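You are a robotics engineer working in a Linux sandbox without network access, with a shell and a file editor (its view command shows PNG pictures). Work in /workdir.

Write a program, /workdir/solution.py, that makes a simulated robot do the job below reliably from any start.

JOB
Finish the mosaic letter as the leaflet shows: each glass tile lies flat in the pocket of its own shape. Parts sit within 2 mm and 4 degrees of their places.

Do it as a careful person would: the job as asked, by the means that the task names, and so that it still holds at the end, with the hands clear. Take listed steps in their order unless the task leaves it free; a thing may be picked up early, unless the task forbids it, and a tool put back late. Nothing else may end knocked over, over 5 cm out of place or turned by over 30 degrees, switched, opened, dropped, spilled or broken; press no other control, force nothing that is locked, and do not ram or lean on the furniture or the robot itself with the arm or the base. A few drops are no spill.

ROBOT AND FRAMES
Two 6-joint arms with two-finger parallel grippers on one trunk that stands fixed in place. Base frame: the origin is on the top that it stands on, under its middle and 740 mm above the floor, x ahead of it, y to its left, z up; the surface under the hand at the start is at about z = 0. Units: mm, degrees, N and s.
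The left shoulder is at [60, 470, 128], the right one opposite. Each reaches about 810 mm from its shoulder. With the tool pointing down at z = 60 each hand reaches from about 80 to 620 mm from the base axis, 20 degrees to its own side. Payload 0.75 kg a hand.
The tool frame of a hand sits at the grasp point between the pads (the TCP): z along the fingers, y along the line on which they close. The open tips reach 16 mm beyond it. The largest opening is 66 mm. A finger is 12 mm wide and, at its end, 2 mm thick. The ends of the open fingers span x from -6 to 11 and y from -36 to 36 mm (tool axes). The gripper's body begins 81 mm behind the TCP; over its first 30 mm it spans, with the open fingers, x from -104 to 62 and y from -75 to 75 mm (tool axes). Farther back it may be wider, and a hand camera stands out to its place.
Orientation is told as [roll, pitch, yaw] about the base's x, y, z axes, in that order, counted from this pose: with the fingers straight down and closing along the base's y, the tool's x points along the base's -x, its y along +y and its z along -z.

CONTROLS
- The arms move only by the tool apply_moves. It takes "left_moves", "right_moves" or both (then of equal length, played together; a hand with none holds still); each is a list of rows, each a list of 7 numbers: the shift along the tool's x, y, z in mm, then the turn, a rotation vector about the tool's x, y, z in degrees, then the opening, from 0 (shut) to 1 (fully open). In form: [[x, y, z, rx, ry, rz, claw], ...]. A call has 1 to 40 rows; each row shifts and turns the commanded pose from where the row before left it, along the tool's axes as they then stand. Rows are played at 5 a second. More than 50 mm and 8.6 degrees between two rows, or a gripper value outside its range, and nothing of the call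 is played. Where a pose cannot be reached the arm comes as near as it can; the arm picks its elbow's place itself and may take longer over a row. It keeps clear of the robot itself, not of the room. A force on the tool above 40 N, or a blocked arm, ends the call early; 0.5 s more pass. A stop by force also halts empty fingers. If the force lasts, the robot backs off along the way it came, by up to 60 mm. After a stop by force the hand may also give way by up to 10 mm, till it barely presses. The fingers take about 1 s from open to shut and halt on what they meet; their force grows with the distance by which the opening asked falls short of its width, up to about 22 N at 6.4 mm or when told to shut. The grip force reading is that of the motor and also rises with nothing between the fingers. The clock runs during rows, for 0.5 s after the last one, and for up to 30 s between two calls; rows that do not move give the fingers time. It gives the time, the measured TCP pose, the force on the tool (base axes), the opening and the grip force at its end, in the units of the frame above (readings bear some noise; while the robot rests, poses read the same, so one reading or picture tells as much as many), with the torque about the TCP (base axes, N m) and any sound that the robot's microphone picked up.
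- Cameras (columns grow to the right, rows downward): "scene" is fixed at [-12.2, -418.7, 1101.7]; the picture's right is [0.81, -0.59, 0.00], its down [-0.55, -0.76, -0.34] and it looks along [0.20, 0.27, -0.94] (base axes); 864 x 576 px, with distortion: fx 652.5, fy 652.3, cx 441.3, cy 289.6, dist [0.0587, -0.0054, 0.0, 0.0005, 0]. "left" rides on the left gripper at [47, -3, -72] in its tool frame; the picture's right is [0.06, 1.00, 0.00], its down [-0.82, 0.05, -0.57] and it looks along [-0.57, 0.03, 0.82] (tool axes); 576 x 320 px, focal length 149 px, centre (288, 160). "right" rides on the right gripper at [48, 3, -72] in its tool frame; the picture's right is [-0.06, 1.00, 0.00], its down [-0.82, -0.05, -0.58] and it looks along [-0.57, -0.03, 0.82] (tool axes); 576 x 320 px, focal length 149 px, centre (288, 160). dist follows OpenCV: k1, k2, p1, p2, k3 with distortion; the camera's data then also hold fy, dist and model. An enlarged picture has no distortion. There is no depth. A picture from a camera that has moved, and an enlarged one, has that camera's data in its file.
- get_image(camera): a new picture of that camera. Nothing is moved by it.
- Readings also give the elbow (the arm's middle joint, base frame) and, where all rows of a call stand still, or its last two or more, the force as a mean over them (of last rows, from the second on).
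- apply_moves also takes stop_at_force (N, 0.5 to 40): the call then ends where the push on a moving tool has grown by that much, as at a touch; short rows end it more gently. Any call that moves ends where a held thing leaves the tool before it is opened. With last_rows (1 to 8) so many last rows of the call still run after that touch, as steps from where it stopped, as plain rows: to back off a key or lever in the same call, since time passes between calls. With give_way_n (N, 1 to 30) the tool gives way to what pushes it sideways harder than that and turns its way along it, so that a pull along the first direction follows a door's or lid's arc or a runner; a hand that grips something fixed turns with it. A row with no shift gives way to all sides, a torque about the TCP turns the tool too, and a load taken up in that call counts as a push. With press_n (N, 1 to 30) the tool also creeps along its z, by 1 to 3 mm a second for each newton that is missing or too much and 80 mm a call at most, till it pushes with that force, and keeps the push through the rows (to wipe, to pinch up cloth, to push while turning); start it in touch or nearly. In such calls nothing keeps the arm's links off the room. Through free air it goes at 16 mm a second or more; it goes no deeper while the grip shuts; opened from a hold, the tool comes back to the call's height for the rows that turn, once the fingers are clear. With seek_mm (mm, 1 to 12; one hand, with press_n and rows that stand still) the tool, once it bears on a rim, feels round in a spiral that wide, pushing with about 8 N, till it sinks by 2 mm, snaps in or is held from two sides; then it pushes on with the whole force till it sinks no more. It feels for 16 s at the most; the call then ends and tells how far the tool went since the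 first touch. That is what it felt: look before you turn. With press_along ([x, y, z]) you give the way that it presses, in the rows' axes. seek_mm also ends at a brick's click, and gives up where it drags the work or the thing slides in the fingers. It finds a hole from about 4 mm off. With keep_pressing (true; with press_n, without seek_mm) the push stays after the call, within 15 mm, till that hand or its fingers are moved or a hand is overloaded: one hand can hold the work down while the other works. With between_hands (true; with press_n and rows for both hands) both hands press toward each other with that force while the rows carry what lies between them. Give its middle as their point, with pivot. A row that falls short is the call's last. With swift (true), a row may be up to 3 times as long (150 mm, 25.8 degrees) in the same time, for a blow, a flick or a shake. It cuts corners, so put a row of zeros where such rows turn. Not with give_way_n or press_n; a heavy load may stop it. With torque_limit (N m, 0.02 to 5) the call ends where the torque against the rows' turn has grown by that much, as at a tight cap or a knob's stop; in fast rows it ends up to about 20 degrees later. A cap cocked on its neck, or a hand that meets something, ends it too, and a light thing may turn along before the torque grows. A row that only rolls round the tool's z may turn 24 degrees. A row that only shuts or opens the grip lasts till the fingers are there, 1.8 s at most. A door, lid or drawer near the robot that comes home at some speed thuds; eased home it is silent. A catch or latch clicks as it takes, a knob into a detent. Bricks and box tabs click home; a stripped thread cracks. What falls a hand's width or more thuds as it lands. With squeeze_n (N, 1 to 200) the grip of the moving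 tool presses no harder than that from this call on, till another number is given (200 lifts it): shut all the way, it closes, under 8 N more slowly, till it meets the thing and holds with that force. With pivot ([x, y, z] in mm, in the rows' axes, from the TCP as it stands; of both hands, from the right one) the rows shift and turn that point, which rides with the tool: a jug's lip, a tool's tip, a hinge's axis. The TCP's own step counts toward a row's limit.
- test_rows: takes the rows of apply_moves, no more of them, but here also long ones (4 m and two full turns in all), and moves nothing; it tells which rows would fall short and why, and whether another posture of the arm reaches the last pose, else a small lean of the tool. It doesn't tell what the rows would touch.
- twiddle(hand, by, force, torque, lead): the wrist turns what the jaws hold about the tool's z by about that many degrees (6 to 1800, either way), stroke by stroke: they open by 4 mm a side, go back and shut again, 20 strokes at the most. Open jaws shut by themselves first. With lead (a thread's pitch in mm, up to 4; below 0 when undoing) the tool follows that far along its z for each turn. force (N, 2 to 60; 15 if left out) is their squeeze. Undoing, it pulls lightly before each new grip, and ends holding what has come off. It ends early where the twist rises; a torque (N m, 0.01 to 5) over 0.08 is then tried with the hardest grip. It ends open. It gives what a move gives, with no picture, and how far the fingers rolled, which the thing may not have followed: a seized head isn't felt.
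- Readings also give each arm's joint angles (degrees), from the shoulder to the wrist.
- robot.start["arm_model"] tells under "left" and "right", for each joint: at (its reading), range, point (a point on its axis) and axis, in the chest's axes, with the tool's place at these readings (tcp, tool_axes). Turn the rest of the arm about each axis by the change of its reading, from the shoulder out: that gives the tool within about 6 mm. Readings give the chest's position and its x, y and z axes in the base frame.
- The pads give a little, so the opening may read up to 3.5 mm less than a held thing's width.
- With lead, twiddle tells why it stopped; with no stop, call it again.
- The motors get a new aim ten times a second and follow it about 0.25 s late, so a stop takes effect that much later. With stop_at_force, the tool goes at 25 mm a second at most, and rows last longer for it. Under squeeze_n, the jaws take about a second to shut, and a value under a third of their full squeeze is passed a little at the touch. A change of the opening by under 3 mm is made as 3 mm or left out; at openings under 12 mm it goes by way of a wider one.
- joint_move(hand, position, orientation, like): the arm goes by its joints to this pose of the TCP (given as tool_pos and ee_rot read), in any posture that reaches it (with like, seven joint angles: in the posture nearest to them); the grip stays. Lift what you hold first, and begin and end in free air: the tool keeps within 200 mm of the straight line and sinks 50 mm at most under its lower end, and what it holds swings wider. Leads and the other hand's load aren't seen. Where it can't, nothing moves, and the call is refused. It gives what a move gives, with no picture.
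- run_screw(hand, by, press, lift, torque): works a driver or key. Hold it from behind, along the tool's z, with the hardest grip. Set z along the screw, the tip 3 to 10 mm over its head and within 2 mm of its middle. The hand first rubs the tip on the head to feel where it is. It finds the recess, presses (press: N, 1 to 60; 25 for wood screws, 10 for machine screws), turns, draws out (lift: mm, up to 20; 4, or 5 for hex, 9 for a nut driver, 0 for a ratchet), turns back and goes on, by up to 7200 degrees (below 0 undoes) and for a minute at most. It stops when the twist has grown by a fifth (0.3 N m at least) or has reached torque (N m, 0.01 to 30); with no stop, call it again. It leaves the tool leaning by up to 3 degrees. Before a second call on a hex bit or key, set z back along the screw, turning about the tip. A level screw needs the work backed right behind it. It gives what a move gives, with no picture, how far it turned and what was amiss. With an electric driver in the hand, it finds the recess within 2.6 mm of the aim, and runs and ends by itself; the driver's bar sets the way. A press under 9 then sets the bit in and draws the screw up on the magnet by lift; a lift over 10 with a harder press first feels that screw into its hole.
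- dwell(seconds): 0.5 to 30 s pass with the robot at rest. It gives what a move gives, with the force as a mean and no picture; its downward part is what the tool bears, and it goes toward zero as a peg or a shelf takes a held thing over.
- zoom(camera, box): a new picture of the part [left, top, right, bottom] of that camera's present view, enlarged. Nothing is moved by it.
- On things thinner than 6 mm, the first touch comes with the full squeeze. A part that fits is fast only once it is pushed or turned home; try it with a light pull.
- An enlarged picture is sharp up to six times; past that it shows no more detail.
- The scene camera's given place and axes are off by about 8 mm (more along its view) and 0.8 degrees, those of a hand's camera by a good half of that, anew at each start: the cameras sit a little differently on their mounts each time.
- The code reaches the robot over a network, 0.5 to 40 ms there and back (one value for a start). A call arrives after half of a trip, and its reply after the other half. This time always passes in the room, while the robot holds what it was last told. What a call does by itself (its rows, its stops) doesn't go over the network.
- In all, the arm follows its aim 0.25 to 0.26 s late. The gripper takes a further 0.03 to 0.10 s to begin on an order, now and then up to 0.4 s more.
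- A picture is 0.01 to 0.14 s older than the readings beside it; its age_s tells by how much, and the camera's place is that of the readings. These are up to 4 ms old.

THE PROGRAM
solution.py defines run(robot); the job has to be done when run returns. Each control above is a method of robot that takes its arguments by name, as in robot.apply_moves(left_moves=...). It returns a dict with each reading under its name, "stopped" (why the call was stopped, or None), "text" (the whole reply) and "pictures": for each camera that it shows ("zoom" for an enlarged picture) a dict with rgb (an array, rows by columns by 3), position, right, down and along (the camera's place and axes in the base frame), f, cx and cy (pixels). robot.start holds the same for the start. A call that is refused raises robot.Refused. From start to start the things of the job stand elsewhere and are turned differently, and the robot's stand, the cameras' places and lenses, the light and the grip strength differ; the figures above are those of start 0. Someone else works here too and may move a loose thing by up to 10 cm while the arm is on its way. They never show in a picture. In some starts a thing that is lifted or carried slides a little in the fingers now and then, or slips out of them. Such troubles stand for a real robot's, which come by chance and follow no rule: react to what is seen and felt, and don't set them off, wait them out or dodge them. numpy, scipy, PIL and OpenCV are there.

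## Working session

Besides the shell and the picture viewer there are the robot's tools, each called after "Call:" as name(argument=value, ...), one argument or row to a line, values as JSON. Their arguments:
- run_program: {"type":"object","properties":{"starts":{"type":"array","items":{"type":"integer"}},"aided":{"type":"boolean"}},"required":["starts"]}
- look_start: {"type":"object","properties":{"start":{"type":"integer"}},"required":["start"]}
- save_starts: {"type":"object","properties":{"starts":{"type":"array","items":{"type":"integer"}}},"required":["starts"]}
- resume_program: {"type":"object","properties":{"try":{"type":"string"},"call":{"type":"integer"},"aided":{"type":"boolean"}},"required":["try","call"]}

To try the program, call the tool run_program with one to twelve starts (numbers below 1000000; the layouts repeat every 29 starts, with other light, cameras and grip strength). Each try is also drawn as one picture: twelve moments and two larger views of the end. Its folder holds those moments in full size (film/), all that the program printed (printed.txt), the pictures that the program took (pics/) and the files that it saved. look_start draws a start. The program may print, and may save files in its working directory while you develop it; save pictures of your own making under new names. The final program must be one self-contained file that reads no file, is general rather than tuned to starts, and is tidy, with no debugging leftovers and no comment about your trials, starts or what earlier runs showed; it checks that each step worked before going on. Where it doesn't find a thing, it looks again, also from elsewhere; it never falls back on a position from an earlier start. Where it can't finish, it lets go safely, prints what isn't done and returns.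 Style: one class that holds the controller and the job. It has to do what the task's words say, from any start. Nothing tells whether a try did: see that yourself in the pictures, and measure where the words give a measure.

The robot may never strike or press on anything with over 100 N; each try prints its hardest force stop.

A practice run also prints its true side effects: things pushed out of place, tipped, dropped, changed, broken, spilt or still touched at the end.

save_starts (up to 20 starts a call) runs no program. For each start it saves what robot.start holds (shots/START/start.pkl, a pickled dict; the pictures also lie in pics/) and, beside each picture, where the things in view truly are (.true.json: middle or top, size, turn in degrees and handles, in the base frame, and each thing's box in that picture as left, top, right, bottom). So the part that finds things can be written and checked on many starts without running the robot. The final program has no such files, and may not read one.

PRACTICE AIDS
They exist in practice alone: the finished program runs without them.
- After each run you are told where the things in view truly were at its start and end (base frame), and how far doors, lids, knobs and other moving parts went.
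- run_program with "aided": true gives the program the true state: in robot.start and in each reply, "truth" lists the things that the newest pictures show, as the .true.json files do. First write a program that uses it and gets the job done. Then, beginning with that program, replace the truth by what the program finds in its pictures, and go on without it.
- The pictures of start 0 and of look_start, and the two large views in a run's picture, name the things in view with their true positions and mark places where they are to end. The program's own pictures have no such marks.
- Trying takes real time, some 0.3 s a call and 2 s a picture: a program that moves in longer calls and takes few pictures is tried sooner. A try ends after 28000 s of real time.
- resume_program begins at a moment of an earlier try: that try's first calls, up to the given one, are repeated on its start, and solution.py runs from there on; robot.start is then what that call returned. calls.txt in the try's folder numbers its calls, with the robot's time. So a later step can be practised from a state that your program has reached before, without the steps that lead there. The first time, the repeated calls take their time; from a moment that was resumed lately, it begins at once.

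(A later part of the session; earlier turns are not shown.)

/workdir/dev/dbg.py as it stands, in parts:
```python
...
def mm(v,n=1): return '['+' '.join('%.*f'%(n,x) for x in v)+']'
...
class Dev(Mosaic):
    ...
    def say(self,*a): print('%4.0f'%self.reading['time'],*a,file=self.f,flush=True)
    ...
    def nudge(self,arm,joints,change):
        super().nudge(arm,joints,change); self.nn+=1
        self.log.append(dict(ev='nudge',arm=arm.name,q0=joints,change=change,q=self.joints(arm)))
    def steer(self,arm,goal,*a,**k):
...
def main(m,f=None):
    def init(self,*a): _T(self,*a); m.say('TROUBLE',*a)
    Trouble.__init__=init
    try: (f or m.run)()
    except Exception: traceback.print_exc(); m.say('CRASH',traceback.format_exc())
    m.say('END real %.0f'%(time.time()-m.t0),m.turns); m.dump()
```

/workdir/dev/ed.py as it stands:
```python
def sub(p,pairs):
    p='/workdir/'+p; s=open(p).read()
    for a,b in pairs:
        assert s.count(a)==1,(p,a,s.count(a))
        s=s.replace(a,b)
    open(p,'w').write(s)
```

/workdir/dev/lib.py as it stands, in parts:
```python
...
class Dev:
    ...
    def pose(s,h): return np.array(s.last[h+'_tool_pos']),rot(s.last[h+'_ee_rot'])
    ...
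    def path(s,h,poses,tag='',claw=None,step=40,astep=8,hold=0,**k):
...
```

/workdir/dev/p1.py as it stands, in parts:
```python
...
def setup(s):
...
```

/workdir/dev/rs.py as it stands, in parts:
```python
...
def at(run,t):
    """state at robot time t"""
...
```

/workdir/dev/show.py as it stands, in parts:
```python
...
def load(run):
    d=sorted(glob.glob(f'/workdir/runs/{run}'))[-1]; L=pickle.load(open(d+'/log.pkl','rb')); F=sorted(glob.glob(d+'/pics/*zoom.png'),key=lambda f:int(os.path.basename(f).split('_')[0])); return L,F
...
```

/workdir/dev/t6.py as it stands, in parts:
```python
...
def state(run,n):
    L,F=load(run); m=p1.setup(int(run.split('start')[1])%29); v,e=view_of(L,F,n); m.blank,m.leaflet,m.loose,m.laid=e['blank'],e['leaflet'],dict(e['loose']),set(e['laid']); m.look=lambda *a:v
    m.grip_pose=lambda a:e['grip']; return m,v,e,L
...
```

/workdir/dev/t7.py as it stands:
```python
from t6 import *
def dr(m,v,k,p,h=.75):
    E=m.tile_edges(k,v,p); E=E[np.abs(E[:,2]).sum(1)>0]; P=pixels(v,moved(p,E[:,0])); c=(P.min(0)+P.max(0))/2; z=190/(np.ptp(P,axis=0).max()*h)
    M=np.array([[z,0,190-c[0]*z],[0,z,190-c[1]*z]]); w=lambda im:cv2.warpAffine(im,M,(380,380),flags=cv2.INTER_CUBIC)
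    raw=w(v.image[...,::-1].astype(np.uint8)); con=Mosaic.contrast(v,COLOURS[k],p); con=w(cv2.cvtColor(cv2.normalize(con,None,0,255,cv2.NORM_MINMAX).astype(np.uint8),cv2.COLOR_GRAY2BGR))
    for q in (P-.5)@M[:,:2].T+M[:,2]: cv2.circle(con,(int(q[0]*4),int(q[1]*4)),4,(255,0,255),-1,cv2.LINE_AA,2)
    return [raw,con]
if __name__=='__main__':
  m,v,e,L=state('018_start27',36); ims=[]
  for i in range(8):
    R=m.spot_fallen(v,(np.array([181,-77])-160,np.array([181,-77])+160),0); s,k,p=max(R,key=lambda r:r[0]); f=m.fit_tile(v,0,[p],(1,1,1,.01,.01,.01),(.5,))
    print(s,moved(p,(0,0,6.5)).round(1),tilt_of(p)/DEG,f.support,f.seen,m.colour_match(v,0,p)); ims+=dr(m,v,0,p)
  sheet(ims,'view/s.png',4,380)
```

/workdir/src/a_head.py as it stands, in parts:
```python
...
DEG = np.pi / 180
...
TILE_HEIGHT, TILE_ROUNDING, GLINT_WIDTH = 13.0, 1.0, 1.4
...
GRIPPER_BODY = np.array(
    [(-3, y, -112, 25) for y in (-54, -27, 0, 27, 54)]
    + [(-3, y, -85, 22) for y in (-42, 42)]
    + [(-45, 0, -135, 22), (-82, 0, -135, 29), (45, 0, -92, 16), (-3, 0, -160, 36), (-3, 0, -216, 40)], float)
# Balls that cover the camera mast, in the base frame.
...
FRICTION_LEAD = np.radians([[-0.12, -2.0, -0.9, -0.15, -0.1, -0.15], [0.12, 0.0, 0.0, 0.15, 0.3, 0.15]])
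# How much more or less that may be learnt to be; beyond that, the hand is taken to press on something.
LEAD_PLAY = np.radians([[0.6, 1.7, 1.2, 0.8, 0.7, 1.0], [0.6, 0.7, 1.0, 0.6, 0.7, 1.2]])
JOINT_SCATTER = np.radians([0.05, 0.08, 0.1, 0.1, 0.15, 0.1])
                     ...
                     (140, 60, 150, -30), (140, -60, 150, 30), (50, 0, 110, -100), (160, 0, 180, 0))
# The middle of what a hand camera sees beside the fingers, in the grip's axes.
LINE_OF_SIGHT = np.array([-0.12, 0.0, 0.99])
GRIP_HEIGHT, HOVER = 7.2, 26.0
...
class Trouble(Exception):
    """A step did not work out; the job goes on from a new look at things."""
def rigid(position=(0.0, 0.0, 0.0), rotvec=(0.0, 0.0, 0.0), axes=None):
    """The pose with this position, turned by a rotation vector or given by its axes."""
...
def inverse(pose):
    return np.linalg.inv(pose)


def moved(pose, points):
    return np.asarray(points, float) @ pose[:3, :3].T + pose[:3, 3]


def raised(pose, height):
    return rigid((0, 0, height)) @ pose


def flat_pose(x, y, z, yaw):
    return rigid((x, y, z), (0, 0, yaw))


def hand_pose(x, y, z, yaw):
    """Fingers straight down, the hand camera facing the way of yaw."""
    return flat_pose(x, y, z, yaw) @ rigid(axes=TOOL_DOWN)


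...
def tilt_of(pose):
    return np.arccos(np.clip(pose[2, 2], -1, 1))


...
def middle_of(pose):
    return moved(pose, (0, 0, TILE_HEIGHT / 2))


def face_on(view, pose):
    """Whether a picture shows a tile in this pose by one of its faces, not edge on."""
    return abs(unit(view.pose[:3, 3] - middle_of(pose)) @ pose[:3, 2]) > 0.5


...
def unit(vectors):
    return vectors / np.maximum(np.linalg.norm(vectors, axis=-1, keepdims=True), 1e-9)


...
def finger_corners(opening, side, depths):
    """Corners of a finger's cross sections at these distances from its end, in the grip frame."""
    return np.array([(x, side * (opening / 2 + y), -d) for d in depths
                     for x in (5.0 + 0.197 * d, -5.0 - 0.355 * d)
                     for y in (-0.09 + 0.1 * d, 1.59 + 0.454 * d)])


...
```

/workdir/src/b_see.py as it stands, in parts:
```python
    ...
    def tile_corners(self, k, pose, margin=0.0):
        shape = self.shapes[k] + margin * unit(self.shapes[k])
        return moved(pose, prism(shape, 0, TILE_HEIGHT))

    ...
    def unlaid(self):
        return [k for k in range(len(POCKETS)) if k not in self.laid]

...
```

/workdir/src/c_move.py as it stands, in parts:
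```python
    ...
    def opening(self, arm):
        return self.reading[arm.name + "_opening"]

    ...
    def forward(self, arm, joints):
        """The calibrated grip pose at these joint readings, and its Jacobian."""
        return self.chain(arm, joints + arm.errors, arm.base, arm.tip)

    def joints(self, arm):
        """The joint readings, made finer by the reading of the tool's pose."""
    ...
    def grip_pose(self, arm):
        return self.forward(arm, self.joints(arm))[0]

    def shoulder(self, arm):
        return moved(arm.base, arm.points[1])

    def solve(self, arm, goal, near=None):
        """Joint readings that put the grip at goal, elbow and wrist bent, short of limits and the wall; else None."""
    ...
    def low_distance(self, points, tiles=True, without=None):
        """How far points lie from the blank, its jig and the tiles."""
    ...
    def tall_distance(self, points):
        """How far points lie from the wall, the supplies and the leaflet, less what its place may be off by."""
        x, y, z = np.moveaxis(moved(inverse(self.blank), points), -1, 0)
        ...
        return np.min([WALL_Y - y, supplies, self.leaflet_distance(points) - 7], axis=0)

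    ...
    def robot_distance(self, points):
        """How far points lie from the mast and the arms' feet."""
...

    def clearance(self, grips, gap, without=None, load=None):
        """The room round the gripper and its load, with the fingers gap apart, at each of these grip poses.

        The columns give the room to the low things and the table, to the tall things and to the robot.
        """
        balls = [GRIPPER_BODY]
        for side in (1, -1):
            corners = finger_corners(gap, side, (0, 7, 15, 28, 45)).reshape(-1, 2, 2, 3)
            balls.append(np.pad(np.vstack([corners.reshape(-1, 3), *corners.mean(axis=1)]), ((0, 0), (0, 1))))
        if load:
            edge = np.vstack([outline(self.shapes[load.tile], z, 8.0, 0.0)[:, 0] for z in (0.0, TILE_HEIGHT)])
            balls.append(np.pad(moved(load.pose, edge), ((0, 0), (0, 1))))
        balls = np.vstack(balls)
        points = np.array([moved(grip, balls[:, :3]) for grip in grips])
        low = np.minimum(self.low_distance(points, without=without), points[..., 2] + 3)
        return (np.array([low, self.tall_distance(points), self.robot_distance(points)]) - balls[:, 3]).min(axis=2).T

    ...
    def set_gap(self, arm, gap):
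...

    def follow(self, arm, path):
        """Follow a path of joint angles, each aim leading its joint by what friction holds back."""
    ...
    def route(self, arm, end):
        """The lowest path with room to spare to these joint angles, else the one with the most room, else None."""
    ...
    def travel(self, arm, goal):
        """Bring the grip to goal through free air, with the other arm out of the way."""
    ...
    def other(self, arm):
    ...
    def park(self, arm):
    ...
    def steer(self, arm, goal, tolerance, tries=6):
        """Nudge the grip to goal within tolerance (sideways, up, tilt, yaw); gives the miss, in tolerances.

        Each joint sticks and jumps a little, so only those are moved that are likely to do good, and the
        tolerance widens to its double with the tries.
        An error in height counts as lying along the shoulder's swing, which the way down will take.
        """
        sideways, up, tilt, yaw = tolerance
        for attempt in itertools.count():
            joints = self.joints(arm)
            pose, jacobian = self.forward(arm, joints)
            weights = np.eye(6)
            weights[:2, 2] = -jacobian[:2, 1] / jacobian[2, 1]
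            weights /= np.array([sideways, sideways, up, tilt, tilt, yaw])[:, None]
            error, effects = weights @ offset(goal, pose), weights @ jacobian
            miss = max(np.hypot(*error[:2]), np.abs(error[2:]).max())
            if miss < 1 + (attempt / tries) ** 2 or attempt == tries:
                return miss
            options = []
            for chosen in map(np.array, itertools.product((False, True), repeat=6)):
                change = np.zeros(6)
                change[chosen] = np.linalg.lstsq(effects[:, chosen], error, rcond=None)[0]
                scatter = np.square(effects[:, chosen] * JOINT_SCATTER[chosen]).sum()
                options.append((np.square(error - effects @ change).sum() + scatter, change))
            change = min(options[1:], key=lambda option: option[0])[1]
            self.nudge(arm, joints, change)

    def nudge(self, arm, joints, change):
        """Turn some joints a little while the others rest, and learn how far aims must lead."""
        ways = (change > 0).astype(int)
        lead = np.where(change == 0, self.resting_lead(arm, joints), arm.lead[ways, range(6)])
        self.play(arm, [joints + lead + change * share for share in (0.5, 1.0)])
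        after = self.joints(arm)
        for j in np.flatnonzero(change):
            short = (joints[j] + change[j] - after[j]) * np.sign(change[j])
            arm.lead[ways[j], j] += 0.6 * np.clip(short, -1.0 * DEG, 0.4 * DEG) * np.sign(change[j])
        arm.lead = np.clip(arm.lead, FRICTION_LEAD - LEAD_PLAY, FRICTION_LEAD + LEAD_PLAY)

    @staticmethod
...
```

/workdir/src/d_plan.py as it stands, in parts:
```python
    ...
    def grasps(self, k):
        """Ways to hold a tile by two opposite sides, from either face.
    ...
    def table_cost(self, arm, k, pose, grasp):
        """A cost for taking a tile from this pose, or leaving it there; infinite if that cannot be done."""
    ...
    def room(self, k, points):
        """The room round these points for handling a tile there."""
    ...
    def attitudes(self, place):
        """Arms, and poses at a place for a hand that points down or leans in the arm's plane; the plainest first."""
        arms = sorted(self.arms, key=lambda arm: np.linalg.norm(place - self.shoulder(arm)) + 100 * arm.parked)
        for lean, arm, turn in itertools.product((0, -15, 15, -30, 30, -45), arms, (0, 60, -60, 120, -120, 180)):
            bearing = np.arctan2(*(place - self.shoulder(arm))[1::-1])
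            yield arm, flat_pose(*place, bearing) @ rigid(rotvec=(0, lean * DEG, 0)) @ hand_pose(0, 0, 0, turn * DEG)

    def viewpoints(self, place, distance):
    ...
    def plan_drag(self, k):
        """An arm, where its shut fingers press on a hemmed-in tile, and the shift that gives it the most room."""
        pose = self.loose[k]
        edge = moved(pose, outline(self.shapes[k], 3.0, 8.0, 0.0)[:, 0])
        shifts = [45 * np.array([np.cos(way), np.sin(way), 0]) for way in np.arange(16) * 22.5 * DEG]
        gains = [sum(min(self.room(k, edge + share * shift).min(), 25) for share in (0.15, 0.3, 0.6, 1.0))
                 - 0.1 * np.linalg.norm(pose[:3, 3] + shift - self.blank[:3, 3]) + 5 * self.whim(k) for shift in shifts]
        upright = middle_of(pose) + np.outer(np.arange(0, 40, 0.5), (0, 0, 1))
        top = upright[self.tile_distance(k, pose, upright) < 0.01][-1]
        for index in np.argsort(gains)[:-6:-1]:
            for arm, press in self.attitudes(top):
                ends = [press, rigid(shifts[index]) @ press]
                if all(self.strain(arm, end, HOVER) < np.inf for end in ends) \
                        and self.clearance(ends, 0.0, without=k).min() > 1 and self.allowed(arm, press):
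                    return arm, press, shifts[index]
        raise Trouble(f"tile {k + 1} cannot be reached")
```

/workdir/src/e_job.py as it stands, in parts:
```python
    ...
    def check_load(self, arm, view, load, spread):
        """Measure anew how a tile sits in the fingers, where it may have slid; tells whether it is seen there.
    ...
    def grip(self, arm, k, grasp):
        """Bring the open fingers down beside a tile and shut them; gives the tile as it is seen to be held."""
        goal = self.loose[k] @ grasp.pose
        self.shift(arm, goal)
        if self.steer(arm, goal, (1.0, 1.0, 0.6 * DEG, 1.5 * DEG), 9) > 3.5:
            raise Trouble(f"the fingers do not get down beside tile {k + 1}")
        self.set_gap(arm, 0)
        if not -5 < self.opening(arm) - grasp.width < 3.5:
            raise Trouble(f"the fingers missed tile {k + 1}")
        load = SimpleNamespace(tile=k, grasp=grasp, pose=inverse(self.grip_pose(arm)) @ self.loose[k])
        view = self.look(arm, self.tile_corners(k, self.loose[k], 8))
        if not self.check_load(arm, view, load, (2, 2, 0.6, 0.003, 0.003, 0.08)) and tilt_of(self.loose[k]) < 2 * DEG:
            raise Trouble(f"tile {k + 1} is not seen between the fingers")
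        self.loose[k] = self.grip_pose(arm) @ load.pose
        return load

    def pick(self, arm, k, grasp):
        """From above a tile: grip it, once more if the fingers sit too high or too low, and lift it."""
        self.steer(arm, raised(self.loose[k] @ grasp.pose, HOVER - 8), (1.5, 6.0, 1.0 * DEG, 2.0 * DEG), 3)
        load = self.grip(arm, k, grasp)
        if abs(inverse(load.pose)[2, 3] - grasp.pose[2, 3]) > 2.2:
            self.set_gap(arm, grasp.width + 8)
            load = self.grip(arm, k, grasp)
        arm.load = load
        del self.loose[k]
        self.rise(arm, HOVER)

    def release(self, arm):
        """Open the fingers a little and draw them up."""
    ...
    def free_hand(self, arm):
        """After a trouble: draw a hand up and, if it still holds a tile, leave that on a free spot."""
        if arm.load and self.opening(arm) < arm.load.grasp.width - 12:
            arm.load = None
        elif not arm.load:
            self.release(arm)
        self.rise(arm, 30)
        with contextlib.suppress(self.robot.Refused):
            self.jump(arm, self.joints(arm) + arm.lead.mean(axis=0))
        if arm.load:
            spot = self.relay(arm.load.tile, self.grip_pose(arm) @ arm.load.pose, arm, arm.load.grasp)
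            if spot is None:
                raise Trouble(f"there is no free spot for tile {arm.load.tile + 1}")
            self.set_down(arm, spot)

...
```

```bash
cd /workdir && f() { awk "/DROPTEST $2 /{f=1} f" runs/026_start$1/log.txt | grep -v "glimpse\|RECOVER\|route n\|search" | head -$3 | cut -c1-130; echo; }; f 23 10 26; f 14 4 100
```

```text
 980 DROPTEST 10 [398 43 119] blank frame [92 -47 119]
 983 TROUBLE dropped on purpose
 988   spot #185-185 close 10:0.62(390,115) 1s
 988   spot #186-186 FALLEN 10:0.96(390,112,16,t161) 5s
 988 PLAN 10 red [390 112 16] left lean 16 stage 2 tilt 161 cost 0.2 -> [370 255] (3s; real 1265)
 998    fit #187 any red s0.99 n107 z 12.8 tilt 178.8 d [0.2 -2.6 4.1 -14.7 -9.8 -1.7]
 998 PLAN 10 red [392 116 13] NONE (0s; real 1273)
 998 DRAG 10 left lean 0 [-17 -42 0]
1001    fit #188 any red s0.93 n110 z 13.3 tilt 179.2 d [0.2 0.1 -0.3 0.6 0.5 -0.2]
1003    steer [-0.8 -1.4 -12.2 -0.1 -0.3 -0.3] -> 1 True 1.1 [-1.3 0.2 1.9 -0.0 -0.3 -0.1]
1009   spot #191-191 FALLEN 10:1.00(375,76,13,t180) 5s
1009 PLAN 10 red [375 76 13] left lean 48 stage 1 tilt 180 cost 0.2 -> [340 300] (4s; real 1294)
1022    fit #192 any red s0.93 n129 z 12.8 tilt 179.1 d [0.9 -0.2 0.2 0.4 -0.8 -0.4]
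1023    steer [1.1 0.0 -5.7 -0.1 -0.5 0.7] -> 1 True 1.1 [1.5 -1.1 1.2 -0.3 -0.4 0.5]
1033    steer [0.6 3.4 -7.7 0.8 0.3 0.5] -> 9 False 4.3 [-2.1 -0.2 -4.3 0.5 0.2 -0.8]
1033 TROUBLE the fingers do not get down beside tile 11
1041   spot #195-195 FALLEN 10:1.00(375,76,13,t180) 5s
1041 PLAN 10 red [375 76 13] left lean 48 stage 1 tilt 180 cost 0.2 -> [280 285] (11s; real 1347)
1054    fit #196 any red s0.92 n128 z 12.8 tilt 179.2 d [0.7 -0.3 0.2 0.3 -0.8 -0.4]
1057    steer [5.1 4.2 -6.5 -0.4 -0.5 1.6] -> 3 True 0.5 [0.3 0.0 0.8 -0.0 -0.0 1.0]
1067    steer [2.5 4.3 -6.1 1.0 0.0 0.5] -> 9 False 3.6 [-0.7 0.3 -3.6 0.7 0.2 -1.0]
1067 TROUBLE the fingers do not get down beside tile 11
1067 TROUBLE the left arm stopped in row 1 (left hand): the force on the tool passed its limit at 47 N (the readings are from afte
1076   spot #199-199 FALLEN 10:1.00(376,76,13,t180) 5s
1076 PLAN 10 red [376 76 13] left lean 48 stage 1 tilt 180 cost 0.2 -> [370 255] (5s; real 1391)
1088    fit #200 any red s0.92 n92 z 12.4 tilt 179.6 d [1.3 0.2 0.6 0.4 0.2 -0.2]

 421 DROPTEST 4 [280 114 87] blank frame [-24 -28 87]
 424 TROUBLE dropped on purpose
 429   spot #104-104 FALLEN 4:1.00(297,165,30,t164) 4s
 429 PLAN 4 orange [297 165 30] left lean 12 stage 2 tilt 164 cost 0.4 -> [145 135] (2s; real 577)
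 437    fit #105 any orange s0.91 n108 z 27.6 tilt 173.0 d [-0.1 -0.0 2.5 2.8 9.8 -0.6]
 437 PLAN 4 orange [297 166 28] right lean 50 stage 1 tilt 173 cost 0.4 -> [340 -45] (3s; real 584)
 448    fit #106 any orange s0.96 n126 z 24.9 tilt 178.7 d [-1.5 -0.6 2.9 -3.3 4.8 1.2]
 451    steer [4.5 -3.8 -3.7 -4.9 4.6 -1.6] -> 3 False 3.9 [3.0 7.3 13.5 1.6 -0.2 -0.2]
 451 TROUBLE out of the right arm's reach
 460   spot #108-108 FALLEN 4:1.00(296,165,28,t180) 4s
 460 PLAN 4 orange [296 165 28] right lean 48 stage 1 tilt 180 cost 0.4 -> [340 -30] (2s; real 607)
 474    fit #109 any orange s0.95 n125 z 25.3 tilt 179.3 d [-0.7 -0.3 2.7 0.4 -0.5 0.2]
 477    steer [2.4 -3.6 0.4 0.7 -0.5 0.3] -> 3 True 0.5 [0.4 0.6 0.2 -0.2 0.0 -0.2]
 487    steer [0.7 1.1 7.3 0.3 -0.5 -0.1] -> 9 True 2.0 [-1.7 -1.3 -1.2 -0.5 0.4 -0.7]
 488 TROUBLE the fingers missed tile 5
 500   spot #111-111 FALLEN 4:1.00(294,172,30,t165) 5s
 500 PLAN 4 orange [294 172 30] right lean 34 stage 1 tilt 165 cost 0.4 -> [385 -45] (3s; real 646)
 514    fit #112 any orange s0.52 n52 z 22.7 tilt 167.4 d [-8.1 8.1 4.9 -4.2 2.6 0.6]
 514    fit #112 perched orange s0.57 n37 z 13.1 tilt 31.7 d [-5.0 13.8 -4.2 -28.9 -13.5 -25.0]
 514 TROUBLE tile 5 is not where it was
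 531   spot #114-114 FALLEN 4:1.00(294,172,29,t168) 5s
 531 PLAN 4 orange [294 172 29] right lean 43 stage 1 tilt 168 cost 0.4 -> [325 -45] (3s; real 682)
 546    fit #115 any orange s0.99 n98 z 24.4 tilt 176.0 d [0.6 -1.2 4.7 -15.8 2.8 -0.5]
 553 PLAN 4 orange [295 170 28] left lean 48 stage 1 tilt 180 cost 0.4 -> [220 315] (7s; real 698)
 558    fit #116 any orange s0.99 n97 z 25.1 tilt 179.4 d [-1.2 1.4 3.0 0.3 0.6 1.1]
 559    steer [0.1 -3.2 -6.4 -0.0 -0.1 -1.1] -> 1 True 0.2 [0.4 -0.3 1.3 -0.1 -0.0 0.3]
 560    steer [0.8 -0.3 -0.6 0.1 -0.1 -0.2] -> 0 True 0.9 
 561    fit #117 orange s0.26 n16 z 26.8 tilt 176.7 d [0.5 -0.7 1.2 2.2 -2.4 -3.0]
 561    fit #117 orange s0.90 n61 z 24.5 tilt 179.5 d [-2.9 4.7 3.5 -0.5 -0.1 0.5]
 561    load False [-0.4 -0.9 -1.1 0.3 -0.1 0.3] open 27.5/28.2 seen 0.67
 570    fit #118 orange s0.91 n48 z 46.7 tilt 89.1 d [-1.1 1.2 1.9 1.0 1.3 0.3]
 570    load False [-0.4 -0.9 -1.1 0.3 -0.1 0.3] open 27.5/28.2 seen 0.62
 573    steer [0.2 1.5 -3.1 0.7 0.0 -0.2] -> 1 True 0.8 [0.1 1.0 -2.0 0.6 0.1 -0.4]
 574    lower [0.5 0.6 3.4 0.5 -0.2 0.2] F [-4.9, 4.8, 19.8]
 578 PLAN 4 orange [220 316 20] left lean 42 stage 0 tilt 90 cost 0.4 -> [220 330] (2s; real 728)
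 586    fit #119 any orange s0.94 n122 z 18.8 tilt 89.4 d [0.3 2.3 2.8 0.2 0.5 -0.6]
 587    steer [3.3 0.2 -9.4 0.0 0.4 -0.0] -> 1 True 0.7 [-0.1 -0.2 -0.3 0.2 0.7 -0.3]
 588    steer [0.3 -0.8 0.2 -0.1 -0.2 0.0] -> 0 True 0.8 
 590    fit #120 orange s0.78 n43 z 19.4 tilt 90.0 d [-0.9 0.0 0.0 0.1 -0.1 -0.0]
 590    fit #120 orange s0.85 n46 z 19.9 tilt 90.6 d [-0.5 -0.3 0.2 -0.1 -0.7 0.1]
 590    load False [0.2 -0.7 -0.3 0.3 -0.1 0.1] open 27.7/28.2 seen 0.63
 596    fit #121 orange s0.76 n42 z 26.2 tilt 0.7 d [-0.9 0.1 0.1 0.1 -0.4 0.3]
 596    fit #121 orange s0.78 n43 z 26.2 tilt 0.8 d [-1.0 0.2 0.1 0.2 -0.5 0.2]
 596    load False [0.2 -0.7 -0.3 0.3 -0.1 0.1] open 27.7/28.2 seen 0.64
 598    steer [-0.2 1.0 -0.3 0.1 0.1 -0.1] -> 0 True 0.3 
 599    lower [-0.2 1.5 0.1 1.4 -0.1 -0.2] F [-2.9, 2.6, 16.3]
 602 PLAN 4 orange [220 332 0] left lean 12 stage 0 tilt 0 cost 0.3  (1s; real 756)
 607    fit #122 orange s1.00 n114 z 0.3 tilt 0.0 d [0.1 -0.4 0.3 0.0 0.0 0.4]
 608    steer [-1.1 0.4 -9.2 -0.1 0.0 0.4] -> 1 True 0.6 [-0.1 -0.6 -0.7 -0.2 0.1 0.2]
 610    steer [-0.3 -0.8 -0.1 0.1 -0.0 0.0] -> 0 True 0.9 
 611    fit #123 orange s1.00 n94 z -0.0 tilt 0.2 d [-0.6 0.5 -0.0 0.1 -0.2 -0.4]
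 611    load True [0.0 0.0 -0.2 -0.2 -0.1 0.5] open 41.2/42.2 seen 0.78
 616    fit #124 orange s1.00 n86 z 47.0 tilt 0.3 d [-0.1 0.0 -0.4 -0.1 0.0 -0.3]
 616    load True [-0.0 0.1 0.1 -0.2 -0.1 0.8] open 41.2/42.2 seen 0.77
 616    fit #124 pocket s0.96 n105 z -0.5 tilt 0.1 d [-0.2 0.3 -0.5 -0.1 0.0 0.1]
 616    steer [0.3 0.1 -2.6 -0.2 -0.2 0.3] -> 0 True 0.6 
 621    steer [-0.2 0.2 0.9 -0.1 -0.4 -0.1] -> 4 True 0.7 [0.1 0.2 0.2 -0.4 0.3 -0.0]
 622    LOWER [-0.5 0.2 -0.2 0.8 -0.0 0.1] F [-4.0, 6.4, 7.9]
 626    fit #125 pocket s0.92 n97 z -0.3 tilt 0.1 d [-0.4 0.2 -0.3 -0.0 0.1 0.1]
 626    fit #125 orange s1.00 n86 z 26.8 tilt 0.1 d [-0.4 -0.2 0.0 0.0 -0.0 0.2]
 626    fit #125 orange s1.00 n86 z 26.8 tilt 0.6 d [-0.0 0.1 0.1 0.6 0.2 0.1]
 626    SEATED 4 True s1.00 z -0.2..0.3 xy 0.6 
 626 PLAN 5 green [390 363 0] left lean 0 stage 0 tilt 0 cost 0.7  (0s; real 783)
 629    fit #126 green s1.00 n113 z -0.3 tilt 0.0 d [0.1 0.0 -0.3 0.0 -0.0 -0.3]
 630    steer [0.6 -0.2 -8.2 0.1 -0.3 -0.6] -> 1 True 0.3 [0.8 0.1 1.1 0.3 -0.3 0.5]
 632    steer [-0.0 0.4 -0.8 -0.0 -0.1 -0.0] -> 0 True 0.8 
 633    fit #127 green s1.00 n82 z -0.5 tilt 0.0 d [0.7 0.1 -0.5 0.0 -0.0 0.9]
 633    load True [-1.1 0.0 -0.4 -0.1 -0.2 -0.8] open 38.2/38.7 seen 0.73
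 638 TROUBLE the left arm stopped in row 9 (left hand): the held thing left the tool; the commanded pose is now the measured one
 643   spot #129-131 FALLEN 5:0.87(336,279,15,t90) 5:0.58(334,293,21,t90) 5:0.57(341,293,12,t86) 20s
 643 PLAN 5 green [336 279 15] left lean 51 stage 0 tilt 90 cost 0.7 -> [310 330] (6s; real 825)
 663    fit #132 any green s0.72 n75 z 11.5 tilt 88.1 d [1.7 3.6 -0.9 1.7 -1.0 -1.6]
 663    fit #132 perched green s1.00 n62 z 10.2 tilt 74.6 d [-1.5 1.1 1.6 14.7 -96.8 125.1]
 663 PLAN 5 green [340 287 16] NONE (0s; real 834)
 663 DRAG 5 left lean 0 [-42 17 0]
 672    fit #133 any green s0.92 n91 z 14.4 tilt 88.9 d [-1.1 0.3 -3.8 -17.4 4.6 -2.3]
 672 PLAN 5 green [341 291 17] NONE (0s; real 841)
 672 DRAG 5 left lean 0 [-45 0 0]
 674    fit #134 any green s0.87 n90 z 14.7 tilt 88.5 d [-1.7 2.1 -0.0 0.5 0.1 -0.0]
 674    fit #134 perched green s0.90 n88 z 15.4 tilt 88.2 d [2.3 6.0 4.5 44.8 110.2 -121.8]
 680    steer [-1.0 -0.7 -15.4 0.1 -0.2 -0.4] -> 1 True 0.2 [-0.0 -0.3 0.5 0.2 -0.2 -0.3]
 686   spot #136-137 FALLEN 5:0.85(290,278,16,t93) 5:0.88(289,278,15,t90) 12s
 686 PLAN 5 green [289 278 15] left lean 51 stage 0 tilt 90 cost 0.7 -> [280 330] (5s; real 876)
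 701    fit #138 any green s0.94 n102 z 11.5 tilt 88.1 d [2.1 3.2 -0.6 2.5 -0.3 -1.5]
 702    steer [-0.5 -0.3 -7.8 0.1 0.2 -1.9] -> 1 True 0.3 [0.6 -0.5 1.1 0.1 0.1 -0.2]
 712    steer [-2.4 1.3 -4.3 0.2 0.3 0.2] -> 9 False 3.8 [-2.4 1.5 -3.8 0.6 0.6 -0.4]
 712 TROUBLE the fingers do not get down beside tile 6
 723   spot #140-140 FALLEN 5:0.91(287,279,15,t90) 5s
 723 PLAN 5 green [287 279 15] left lean 51 stage 0 tilt 90 cost 0.7 -> [250 315] (2s; real 906)
 732    fit #141 any green s0.96 n80 z 15.2 tilt 92.1 d [0.5 -0.7 -1.9 -2.5 0.6 -0.4]
 734    steer [3.1 -2.5 -2.7 -0.5 -0.9 1.1] -> 2 True 0.7 [-0.2 -0.1 2.5 -0.5 -0.1 0.4]
 744    steer [1.7 -0.4 -3.8 0.5 -0.3 -0.1] -> 9 False 3.5 [0.9 -0.1 -3.5 0.3 -0.4 0.6]
 744 TROUBLE the fingers do not get down beside tile 6
 753   spot #143-143 FALLEN 5:0.90(280,281,15,t90) 5s
 753 PLAN 5 green [280 281 15] left lean 51 stage 0 tilt 90 cost 0.7 -> [265 315] (6s; real 942)
 764    fit #144 any green s0.67 n58 z 11.0 tilt 93.3 d [1.7 4.4 -2.4 -3.7 1.2 -0.5]
 764    fit #144 perched green s1.00 n65 z 11.5 tilt 76.4 d [-0.1 2.4 2.8 10.5 -96.2 116.8]
 764 PLAN 5 green [285 290 17] NONE (0s; real 952)
 764 DRAG 5 left lean 0 [0 45 0]
 774    fit #145 any green s0.76 n69 z 18.8 tilt 87.5 d [5.3 -0.6 -1.9 -12.9 3.8 10.9]
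```

```bash
cd /workdir/dev && python3 - <<'E'
from rs import *
np.set_printoptions(linewidth=200,suppress=True,precision=2)
for run,t,side in [('026_start12',486,0),('026_start12',523,0),('026_start14',712,0),('026_start14',744,0),('026_start23',1033,0),('026_start23',1067,0),('025_start10',445,0),('026_start23',699,0)]:
    m,e,L=at(run,t-1.7); a=m.arms[side]; g=m.forward(a,m.joints(a))[0]; P=moved(g,GRIPPER_BODY[:,:3]); z=P[:,2]-GRIPPER_BODY[:,3]; lo=m.low_distance(P,tiles=True)-GRIPPER_BODY[:,3]
    k=[k for k in m.loose if np.linalg.norm(middle_of(m.loose[k])-g[:3,3])<30][0]
    print(run,t,'z %.1f'%g[2,3],'down in grip',-g[2,:3],'table %.1f'%z.min(),GRIPPER_BODY[z.argmin()],'low %.1f'%lo.min(),GRIPPER_BODY[lo.argmin()],'clear',m.clearance([g],a.gap,without=k)[0],m.clearance([g],a.gap-9,without=k)[0,0],'gap %.0f'%a.gap, 'fingers',[moved(g,finger_corners(a.gap,s,(0,7,15,28,45)))[:,2].min().round(1) for s in (1,-1)])
for run,k,ns in [('026_start6',5,[133]),('026_start14',4,[117,118,120,121]),('025_start10',11,[315,316]),('025_start12',5,[107,108])]:
    for n in ns:
        m,v,e,L=state(run,n); f=[l for l in L if l['ev']=='fit' and l['n']==n][0]; p=f['start']; print(run,n,abs(unit(v.pose[:3, 3] - middle_of(p)) @ p[:3, 2]))
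E
```

```text
026_start12 486 z 18.8 down in grip [0.58 0.52 0.63] table 30.3 [ -3.  42. -85.  22.] low 20.4 [ -3.  42. -85.  22.] clear [  3.92 234.37  89.87] 6.247216305076908 gap 55 fingers [np.float64(0.9), np.float64(30.0)]
026_start12 523 z 18.1 down in grip [0.58 0.52 0.63] table 29.4 [ -3.  42. -85.  22.] low 18.6 [ -3.  42. -85.  22.] clear [  3.17 235.08  89.76] 5.50789400420542 gap 55 fingers [np.float64(0.2), np.float64(29.4)]
026_start14 712 z 18.9 down in grip [-0.58 -0.52  0.63] table 27.0 [ -3. -42. -85.  22.] low 30.8 [ -82.    0. -135.   29.] clear [  4.06  75.45 161.72] 6.385935419479136 gap 55 fingers [np.float64(30.1), np.float64(1.1)]
026_start14 744 z 18.7 down in grip [0.57 0.53 0.63] table 29.4 [ -3.  42. -85.  22.] low 41.5 [ -3.  42. -85.  22.] clear [  3.5   78.06 164.66] 5.874811527886321 gap 55 fingers [np.float64(0.5), np.float64(30.2)]
026_start23 1033 z 13.5 down in grip [0.74 0.01 0.67] table 25.4 [ 45.   0. -92.  16.] low 10.4 [ 45.   0. -92.  16.] clear [  2.8   81.43 170.77] 3.2415053409501144 gap 57 fingers [np.float64(9.5), np.float64(10.1)]
026_start23 1067 z 12.9 down in grip [0.75 0.01 0.67] table 24.6 [ 45.   0. -92.  16.] low 9.6 [ 45.   0. -92.  16.] clear [  2.14  82.32 168.8 ] 2.445416895718545 gap 57 fingers [np.float64(8.9), np.float64(9.5)]
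025_start10 445 z 44.0 down in grip [-0.74  0.01  0.67] table 44.0 [ -82.    0. -135.   29.] low 4.4 [ -82.    0. -135.   29.] clear [  4.44 142.18 177.51] 4.442738900201114 gap 56 fingers [np.float64(40.1), np.float64(40.6)]
026_start23 699 z 31.2 down in grip [-0.01 -0.02  1.  ] table 93.4 [ -3. -42. -85.  22.] low 63.8 [ -3.  42. -85.  22.] clear [  0.55 141.52 181.94] 2.582063114254848 gap 54 fingers [np.float64(31.5), np.float64(30.6)]
026_start6 133 0.3069885013874059
026_start14 117 0.33221966588061097
026_start14 118 0.3322196658806115
026_start14 120 0.3398575998028425
026_start14 121 0.33985759980284225
025_start10 315 0.27645498461836826
025_start10 316 0.27645498461836804
025_start12 107 0.25131920242892025
025_start12 108 0.25131920242891964
```

```bash
cd /workdir/dev && python3 - <<'E'
from ed import sub
sub('src/a_head.py',[
("(-45, 0, -135, 22), (-82, 0, -135, 29), (45, 0, -92, 16), (-3, 0, -160, 36), (-3, 0, -216, 40)], float)",
 "(-45, 0, -135, 22), (-82, 0, -135, 29), (-92, 0, -124, 20)]\n    + [(45, 0, -92, 16), (-3, 0, -160, 36), (-3, 0, -216, 40)], float)"),
("@ pose[:3, 2]) > 0.5","@ pose[:3, 2]) > 0.42"),
])
sub('src/c_move.py',[
("        low = np.minimum(self.low_distance(points, without=without), points[..., 2] + 3)\n",
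 "        low = np.min([self.low_distance(points, without=without), points[..., 2] + 3, points[..., 2] * 1.4], axis=0)\n"),
('''        tolerance widens to its double with the tries.
''','''        tolerance widens to its double with the tries.  It gives up once the hand presses down on something.
'''),
('''            if miss < 1 + (attempt / tries) ** 2 or attempt == tries:
''','''            if miss < 1 + (attempt / tries) ** 2 or attempt == tries or pressing:
'''),
('''        sideways, up, tilt, yaw = tolerance
''','''        (sideways, up, tilt, yaw), pressing = tolerance, False
'''),
("            self.nudge(arm, joints, change)\n","            pressing = self.nudge(arm, joints, change)\n"),
('''        """Turn some joints a little while the others rest, and learn how far aims must lead."""''',
'''        """Turn some joints a little while the others rest, and learn how far aims must lead.

        Tells whether the shoulder lags by more than friction explains.
        """'''),
('''        arm.lead = np.clip(arm.lead, FRICTION_LEAD - LEAD_PLAY, FRICTION_LEAD + LEAD_PLAY)
''','''        pressing = arm.lead[1, 1] > (FRICTION_LEAD + LEAD_PLAY)[1, 1]
        arm.lead = FRICTION_LEAD.copy() if pressing else np.clip(arm.lead - FRICTION_LEAD, -LEAD_PLAY, LEAD_PLAY) + FRICTION_LEAD
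        return pressing
'''),
])
sub('src/e_job.py',[
('''        if not self.check_load(arm, view, load, (2, 2, 0.6, 0.003, 0.003, 0.08)) and tilt_of(self.loose[k]) < 2 * DEG:
            raise Trouble(f"tile {k + 1} is not seen between the fingers")
''','''        self.check_load(arm, view, load, (2, 2, 0.6, 0.003, 0.003, 0.08))
'''),
('''        self.steer(arm, raised(self.loose[k] @ grasp.pose, HOVER - 8), (1.5''','''        if self.clearance([self.loose[k] @ grasp.pose], arm.gap, without=k)[0, 0] < 5:
            self.set_gap(arm, grasp.width + 7)
        self.steer(arm, raised(self.loose[k] @ grasp.pose, HOVER - 8), (1.5'''),
('''        elif not arm.load:
            self.release(arm)
''','''        elif not arm.load and arm.gap == 0:
            self.release(arm)
'''),
])
sub('src/d_plan.py',[
('''        upright = middle_of''','''        if abs(pose[2, 2]) < 0.3:
            gains -= 200 * unit(np.array(shifts)) @ pose[:3, 2]
        upright = middle_of'''),
('''        """An arm, where its shut fingers press on a hemmed-in tile, and the shift that gives it the most room."""''',
'''        """An arm, where its shut fingers press on a hemmed-in tile, and the shift that gives it the most room.

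        A tile that stands on a side is drawn backward, so that it tips over face up.
        """'''),
])
sub('dev/dbg.py',[("super().nudge(arm,joints,change); self.nn+=1\n        self.log.append(dict(ev='nudge',arm=arm.name,q0=joints,change=change,q=self.joints(arm)))",
"r=super().nudge(arm,joints,change); self.nn+=1\n        self.log.append(dict(ev='nudge',arm=arm.name,q0=joints,change=change,q=self.joints(arm)))\n        if r: self.say('   PRESSING',self.reading[arm.name+'_ft_force'])\n        return r")])
E
cd ..; bash dev/build.sh dev/dbg.py dev/s6.py; head -14 dev/p1.py; cat > dev/rm.py <<'E'
from p1 import *
s,k=int(sys.argv[1]),int(sys.argv[2]); m=setup(s); m.loose={}; m.laid=set(range(k)); R=np.random.default_rng(0); print(m.blank[:2,3],m.leaflet[:2,3])
ys=np.arange(700,-701,-50)
print('    ',' '.join('%d'%(abs(y)//100) if y%100==0 else ' ' for y in ys))
for x in range(650,-101,-50):
    o=[]
    for y in ys:
        p=flat_pose(x,y,0,R.uniform(-3,3)); c=m.tile_corners(k,p)
        if min(m.low_distance(c).min(),m.tall_distance(c).min()+7,m.robot_distance(c).min())<0: o.append('#'); continue
        m.loose={k:p}; m.turns[k]=1
        ok=any(m.table_cost(a,k,p,g)<np.inf for a in m.arms for g in m.grasps(k))
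        if ok: o.append('.')
        else:
            try: m.plan_drag(k); o.append('d')
            except Trouble: o.append('X')
        m.loose={}
    print('%4d'%x,*o,flush=True)
E
cd dev; export OMP_NUM_THREADS=1; (python3 rm.py 6 5 > /tmp/a.txt & python3 rm.py 8 2 > /tmp/b.txt; wait); cat /tmp/a.txt /tmp/b.txt
```

```text
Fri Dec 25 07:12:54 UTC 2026
from util import *; from core import *
import time,sys,re
class Fake:
    def test_rows(self,**k): return {'text':'every row is in reach'}
def setup(s):
    r=Fake(); r.start=pickle.load(open(f'../shots/{s}/start.pkl','rb')); m=Mosaic(r); m.allowed=lambda *a:True
    for a in m.arms: a.aim=m.joints(a)
    T=[];
    for c in('scene','left','right'):
        for t in json.load(open(f'../shots/{s}/pics/000_{c}.true.json'))['things']:
            if not any(t['centre']==u['centre'] for u in T): T.append(t)
    B=[t for t in T if t['name'].startswith('mosaic')][0]; L=[t for t in T if t['name']=='leaflet'][0]
    m.blank=flat_pose(*B['centre'][:2],0,0); m.leaflet=flat_pose(*L['centre'][:2],0,(L['yaw']+90)*DEG)@rigid((-96.5,0,0))
    sizes=np.array([np.ptp(sh,axis=0)[::-1] for sh in m.shapes])
[302. -10.] [480.55878519 -50.63219857]
     7   6   5   4   3   2   1   0   1   2   3   4   5   6   7
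 650 # # # # # . . . . . . # # # # # # # # # . . . . . # # # #
 600 # # # # # . . . . . . # # # # # # # # # . . . . . # # # #
 550 # # # # # . . . . . . # # # # # # # # # . . . . . # # # #
 500 # . . . . . . . . . . # # # # # # # # # . . . . . . . d .
 450 # . . . . . . . . . . . . . . . . . . . . . . . . . . . .
 400 # . . . . . . . . . . . # # . # # . . . . . . . . . . . .
 350 # . . . . . . . . . . . # # . # # . . . . . . . . . . . .
 300 # . . . . . . . . . . . # # # # # . . . . . . . . . . . .
 250 # . . . . . . . . . . . # # # # # # . . . . . . . . . . .
 200 # . . . . . . . . . . . # # # # # . . . . . . . . . . . .
 150 # . . . # # # . . . . . . . . . . . . . . . # # # . . . .
 100 # . . # # # # . . . . . . . . . . . . . . . # # # # . . .
  50 # . . # # # # # . . . . . # # # . . . . . . # # # # . . .
   0 # . . # # # # . . . . . . # # # . . . . . . # # # # . . .
 -50 # . . . # # . . . . . . . # # # . . . . . . . # # . . . .
-100 # . . . . . . . . . . . . . . . . . . . . . . . . . . . .
[302. 140.] [454.5 154. ]
     7   6   5   4   3   2   1   0   1   2   3   4   5   6   7
 650 # # . . . . . # # # # # # # # # . . . . . X # # # # X d .
 600 # # . . . . . # # # # # # # # # . . . . . . # # # # . . .
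 550 # X . . . . . # # # # # # # # # . . . . . . # # # # . . .
 500 . . . . . . . # # # # # # # # # . . . . . . . . . . . . .
 450 . . . . . . . # # # # # # # # # . . . . . . . . . . . . .
 400 . . . . . . . . . # # . # # . . . . . . . . . . . . . . .
 350 . . . . . . . . . # # # # # . . . . . . . . . . . . . . .
 300 . . . . . . . . . # # # # # . . . . . . . . . . . . . . .
 250 . . . . . . . . . # # # # # # . . . . . . . . . . . . . .
 200 . . . . . . . . . # # # # # # . . . . . . . . . . . . . .
 150 . . . # # # # . . . . . . . . . . . . . . . # # # # . . .
 100 . . . # # # # . . . . . . . . . . . . . . . # # # # . . .
  50 . . . # # # # # . . . . . . # . . . . . . # # # # # . . .
   0 . . . # # # # . . . . . . # # # . . . . . . # # # # . . .
 -50 . . . . # # . . . . . . . . # # . . . . . . . # # . . . .
-100 . . . . . . . . . . . . . . . . . . . . . . . . . . . . .
```

```bash
cd /workdir/dev && python3 - <<'E'
from ed import sub
sub('src/a_head.py',[("[0.6, 0.7, 1.0, 0.6, 0.7, 1.2]])","[0.6, 0.8, 1.0, 0.6, 0.7, 1.2]])"),
("# The middle of what a hand camera sees","# Leans of a hand that looks or drags, in the arm's plane and out of it, in degrees.\nLEANS = ((0, 0), (-15, 0), (15, 0), (-30, 0), (30, 0), (-45, 0), (0, 25), (0, -25), (0, 45), (0, -45), (-30, 35), (-30, -35))\n# The middle of what a hand camera sees")])
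sub('src/c_move.py',[
('''        pressing = arm.lead[1, 1] > (FRICTION_LEAD + LEAD_PLAY)[1, 1]
        arm.lead = FRICTION_LEAD.copy() if pressing else np.clip(arm.lead - FRICTION_LEAD, -LEAD_PLAY, LEAD_PLAY) + FRICTION_LEAD
''','''        learnt = arm.lead - FRICTION_LEAD
        pressing = learnt[1, 1] > LEAD_PLAY[1, 1]
        arm.lead = FRICTION_LEAD + (0 if pressing else np.clip(learnt, -LEAD_PLAY, LEAD_PLAY))
''')])
sub('src/d_plan.py',[
('''for a hand that points down or leans in the arm's plane; the plainest first."""''','''for a hand that points down or leans; the plainest first."""'''),
('''        for lean, arm, turn in itertools.product((0, -15, 15, -30, 30, -45), arms, (0, 60, -60, 120, -120, 180)):
            bearing = np.arctan2(*(place - self.shoulder(arm))[1::-1])
            yield arm, flat_pose(*place, bearing) @ rigid(rotvec=(0, lean * DEG, 0)) @ hand_pose(0, 0, 0, turn * DEG)
''','''        for (ahead, aside), arm, turn in itertools.product(LEANS, arms, (0, 60, -60, 120, -120, 180)):
            facing = flat_pose(*place, np.arctan2(*(place - self.shoulder(arm))[1::-1]))
            yield arm, facing @ rigid(rotvec=(aside * DEG, ahead * DEG, 0)) @ hand_pose(0, 0, 0, turn * DEG)
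''')])
E
cat > s7.py <<'E'
class Drop(Dev):
    done=set(); toppled=set()
    def plan(self,k):
        if abs(self.loose[k][2,2])<.3 and k not in self.toppled: self.say('FORCE TOPPLE',k); return None
        return super().plan(k)
    def steer(self,arm,goal,tol,tries=6):
        if arm.gap==0 and not arm.load and tries==3: self.toppled.add(self.unlaid()[0])
        return super().steer(arm,goal,tol,tries)
    def lay(self,arm):
        k=arm.load.tile
        if k in self.done: return super().lay(arm)
        self.done.add(k); R=self.R
        goal=raised(self.blank@self.seats[k],TILE_HEIGHT+8)@inverse(arm.load.pose)
        self.park(self.other(arm)); path=self.route(arm,self.solve(arm,goal))
        i=R.integers(len(path)//3,len(path))
        self.follow(arm,path[:i+1]); g=raised(self.grip_pose(arm),20)@rigid(rotvec=(0,R.choice([-.6,.6]),0))
        if self.solve(arm,g) is not None and self.clearance([g],50,load=arm.load).min()>10: self.travel(arm,g)
        self.say('DROPTEST',k,mm(self.grip_pose(arm)[:3,3],0),'blank frame',mm(moved(inverse(self.blank),self.grip_pose(arm)[:3,3]),0))
        self.set_gap(arm,self.opening(arm)+8); self.set_gap(arm,0)
        raise Trouble('dropped on purpose')
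def run(robot):
    m=Drop(robot); m.R=np.random.default_rng(int(robot.start['left_tool_pos'][0]*10)); main(m)
E
cd ..; bash dev/build.sh dev/dbg.py dev/s7.py
```

```text
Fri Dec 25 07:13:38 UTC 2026
```

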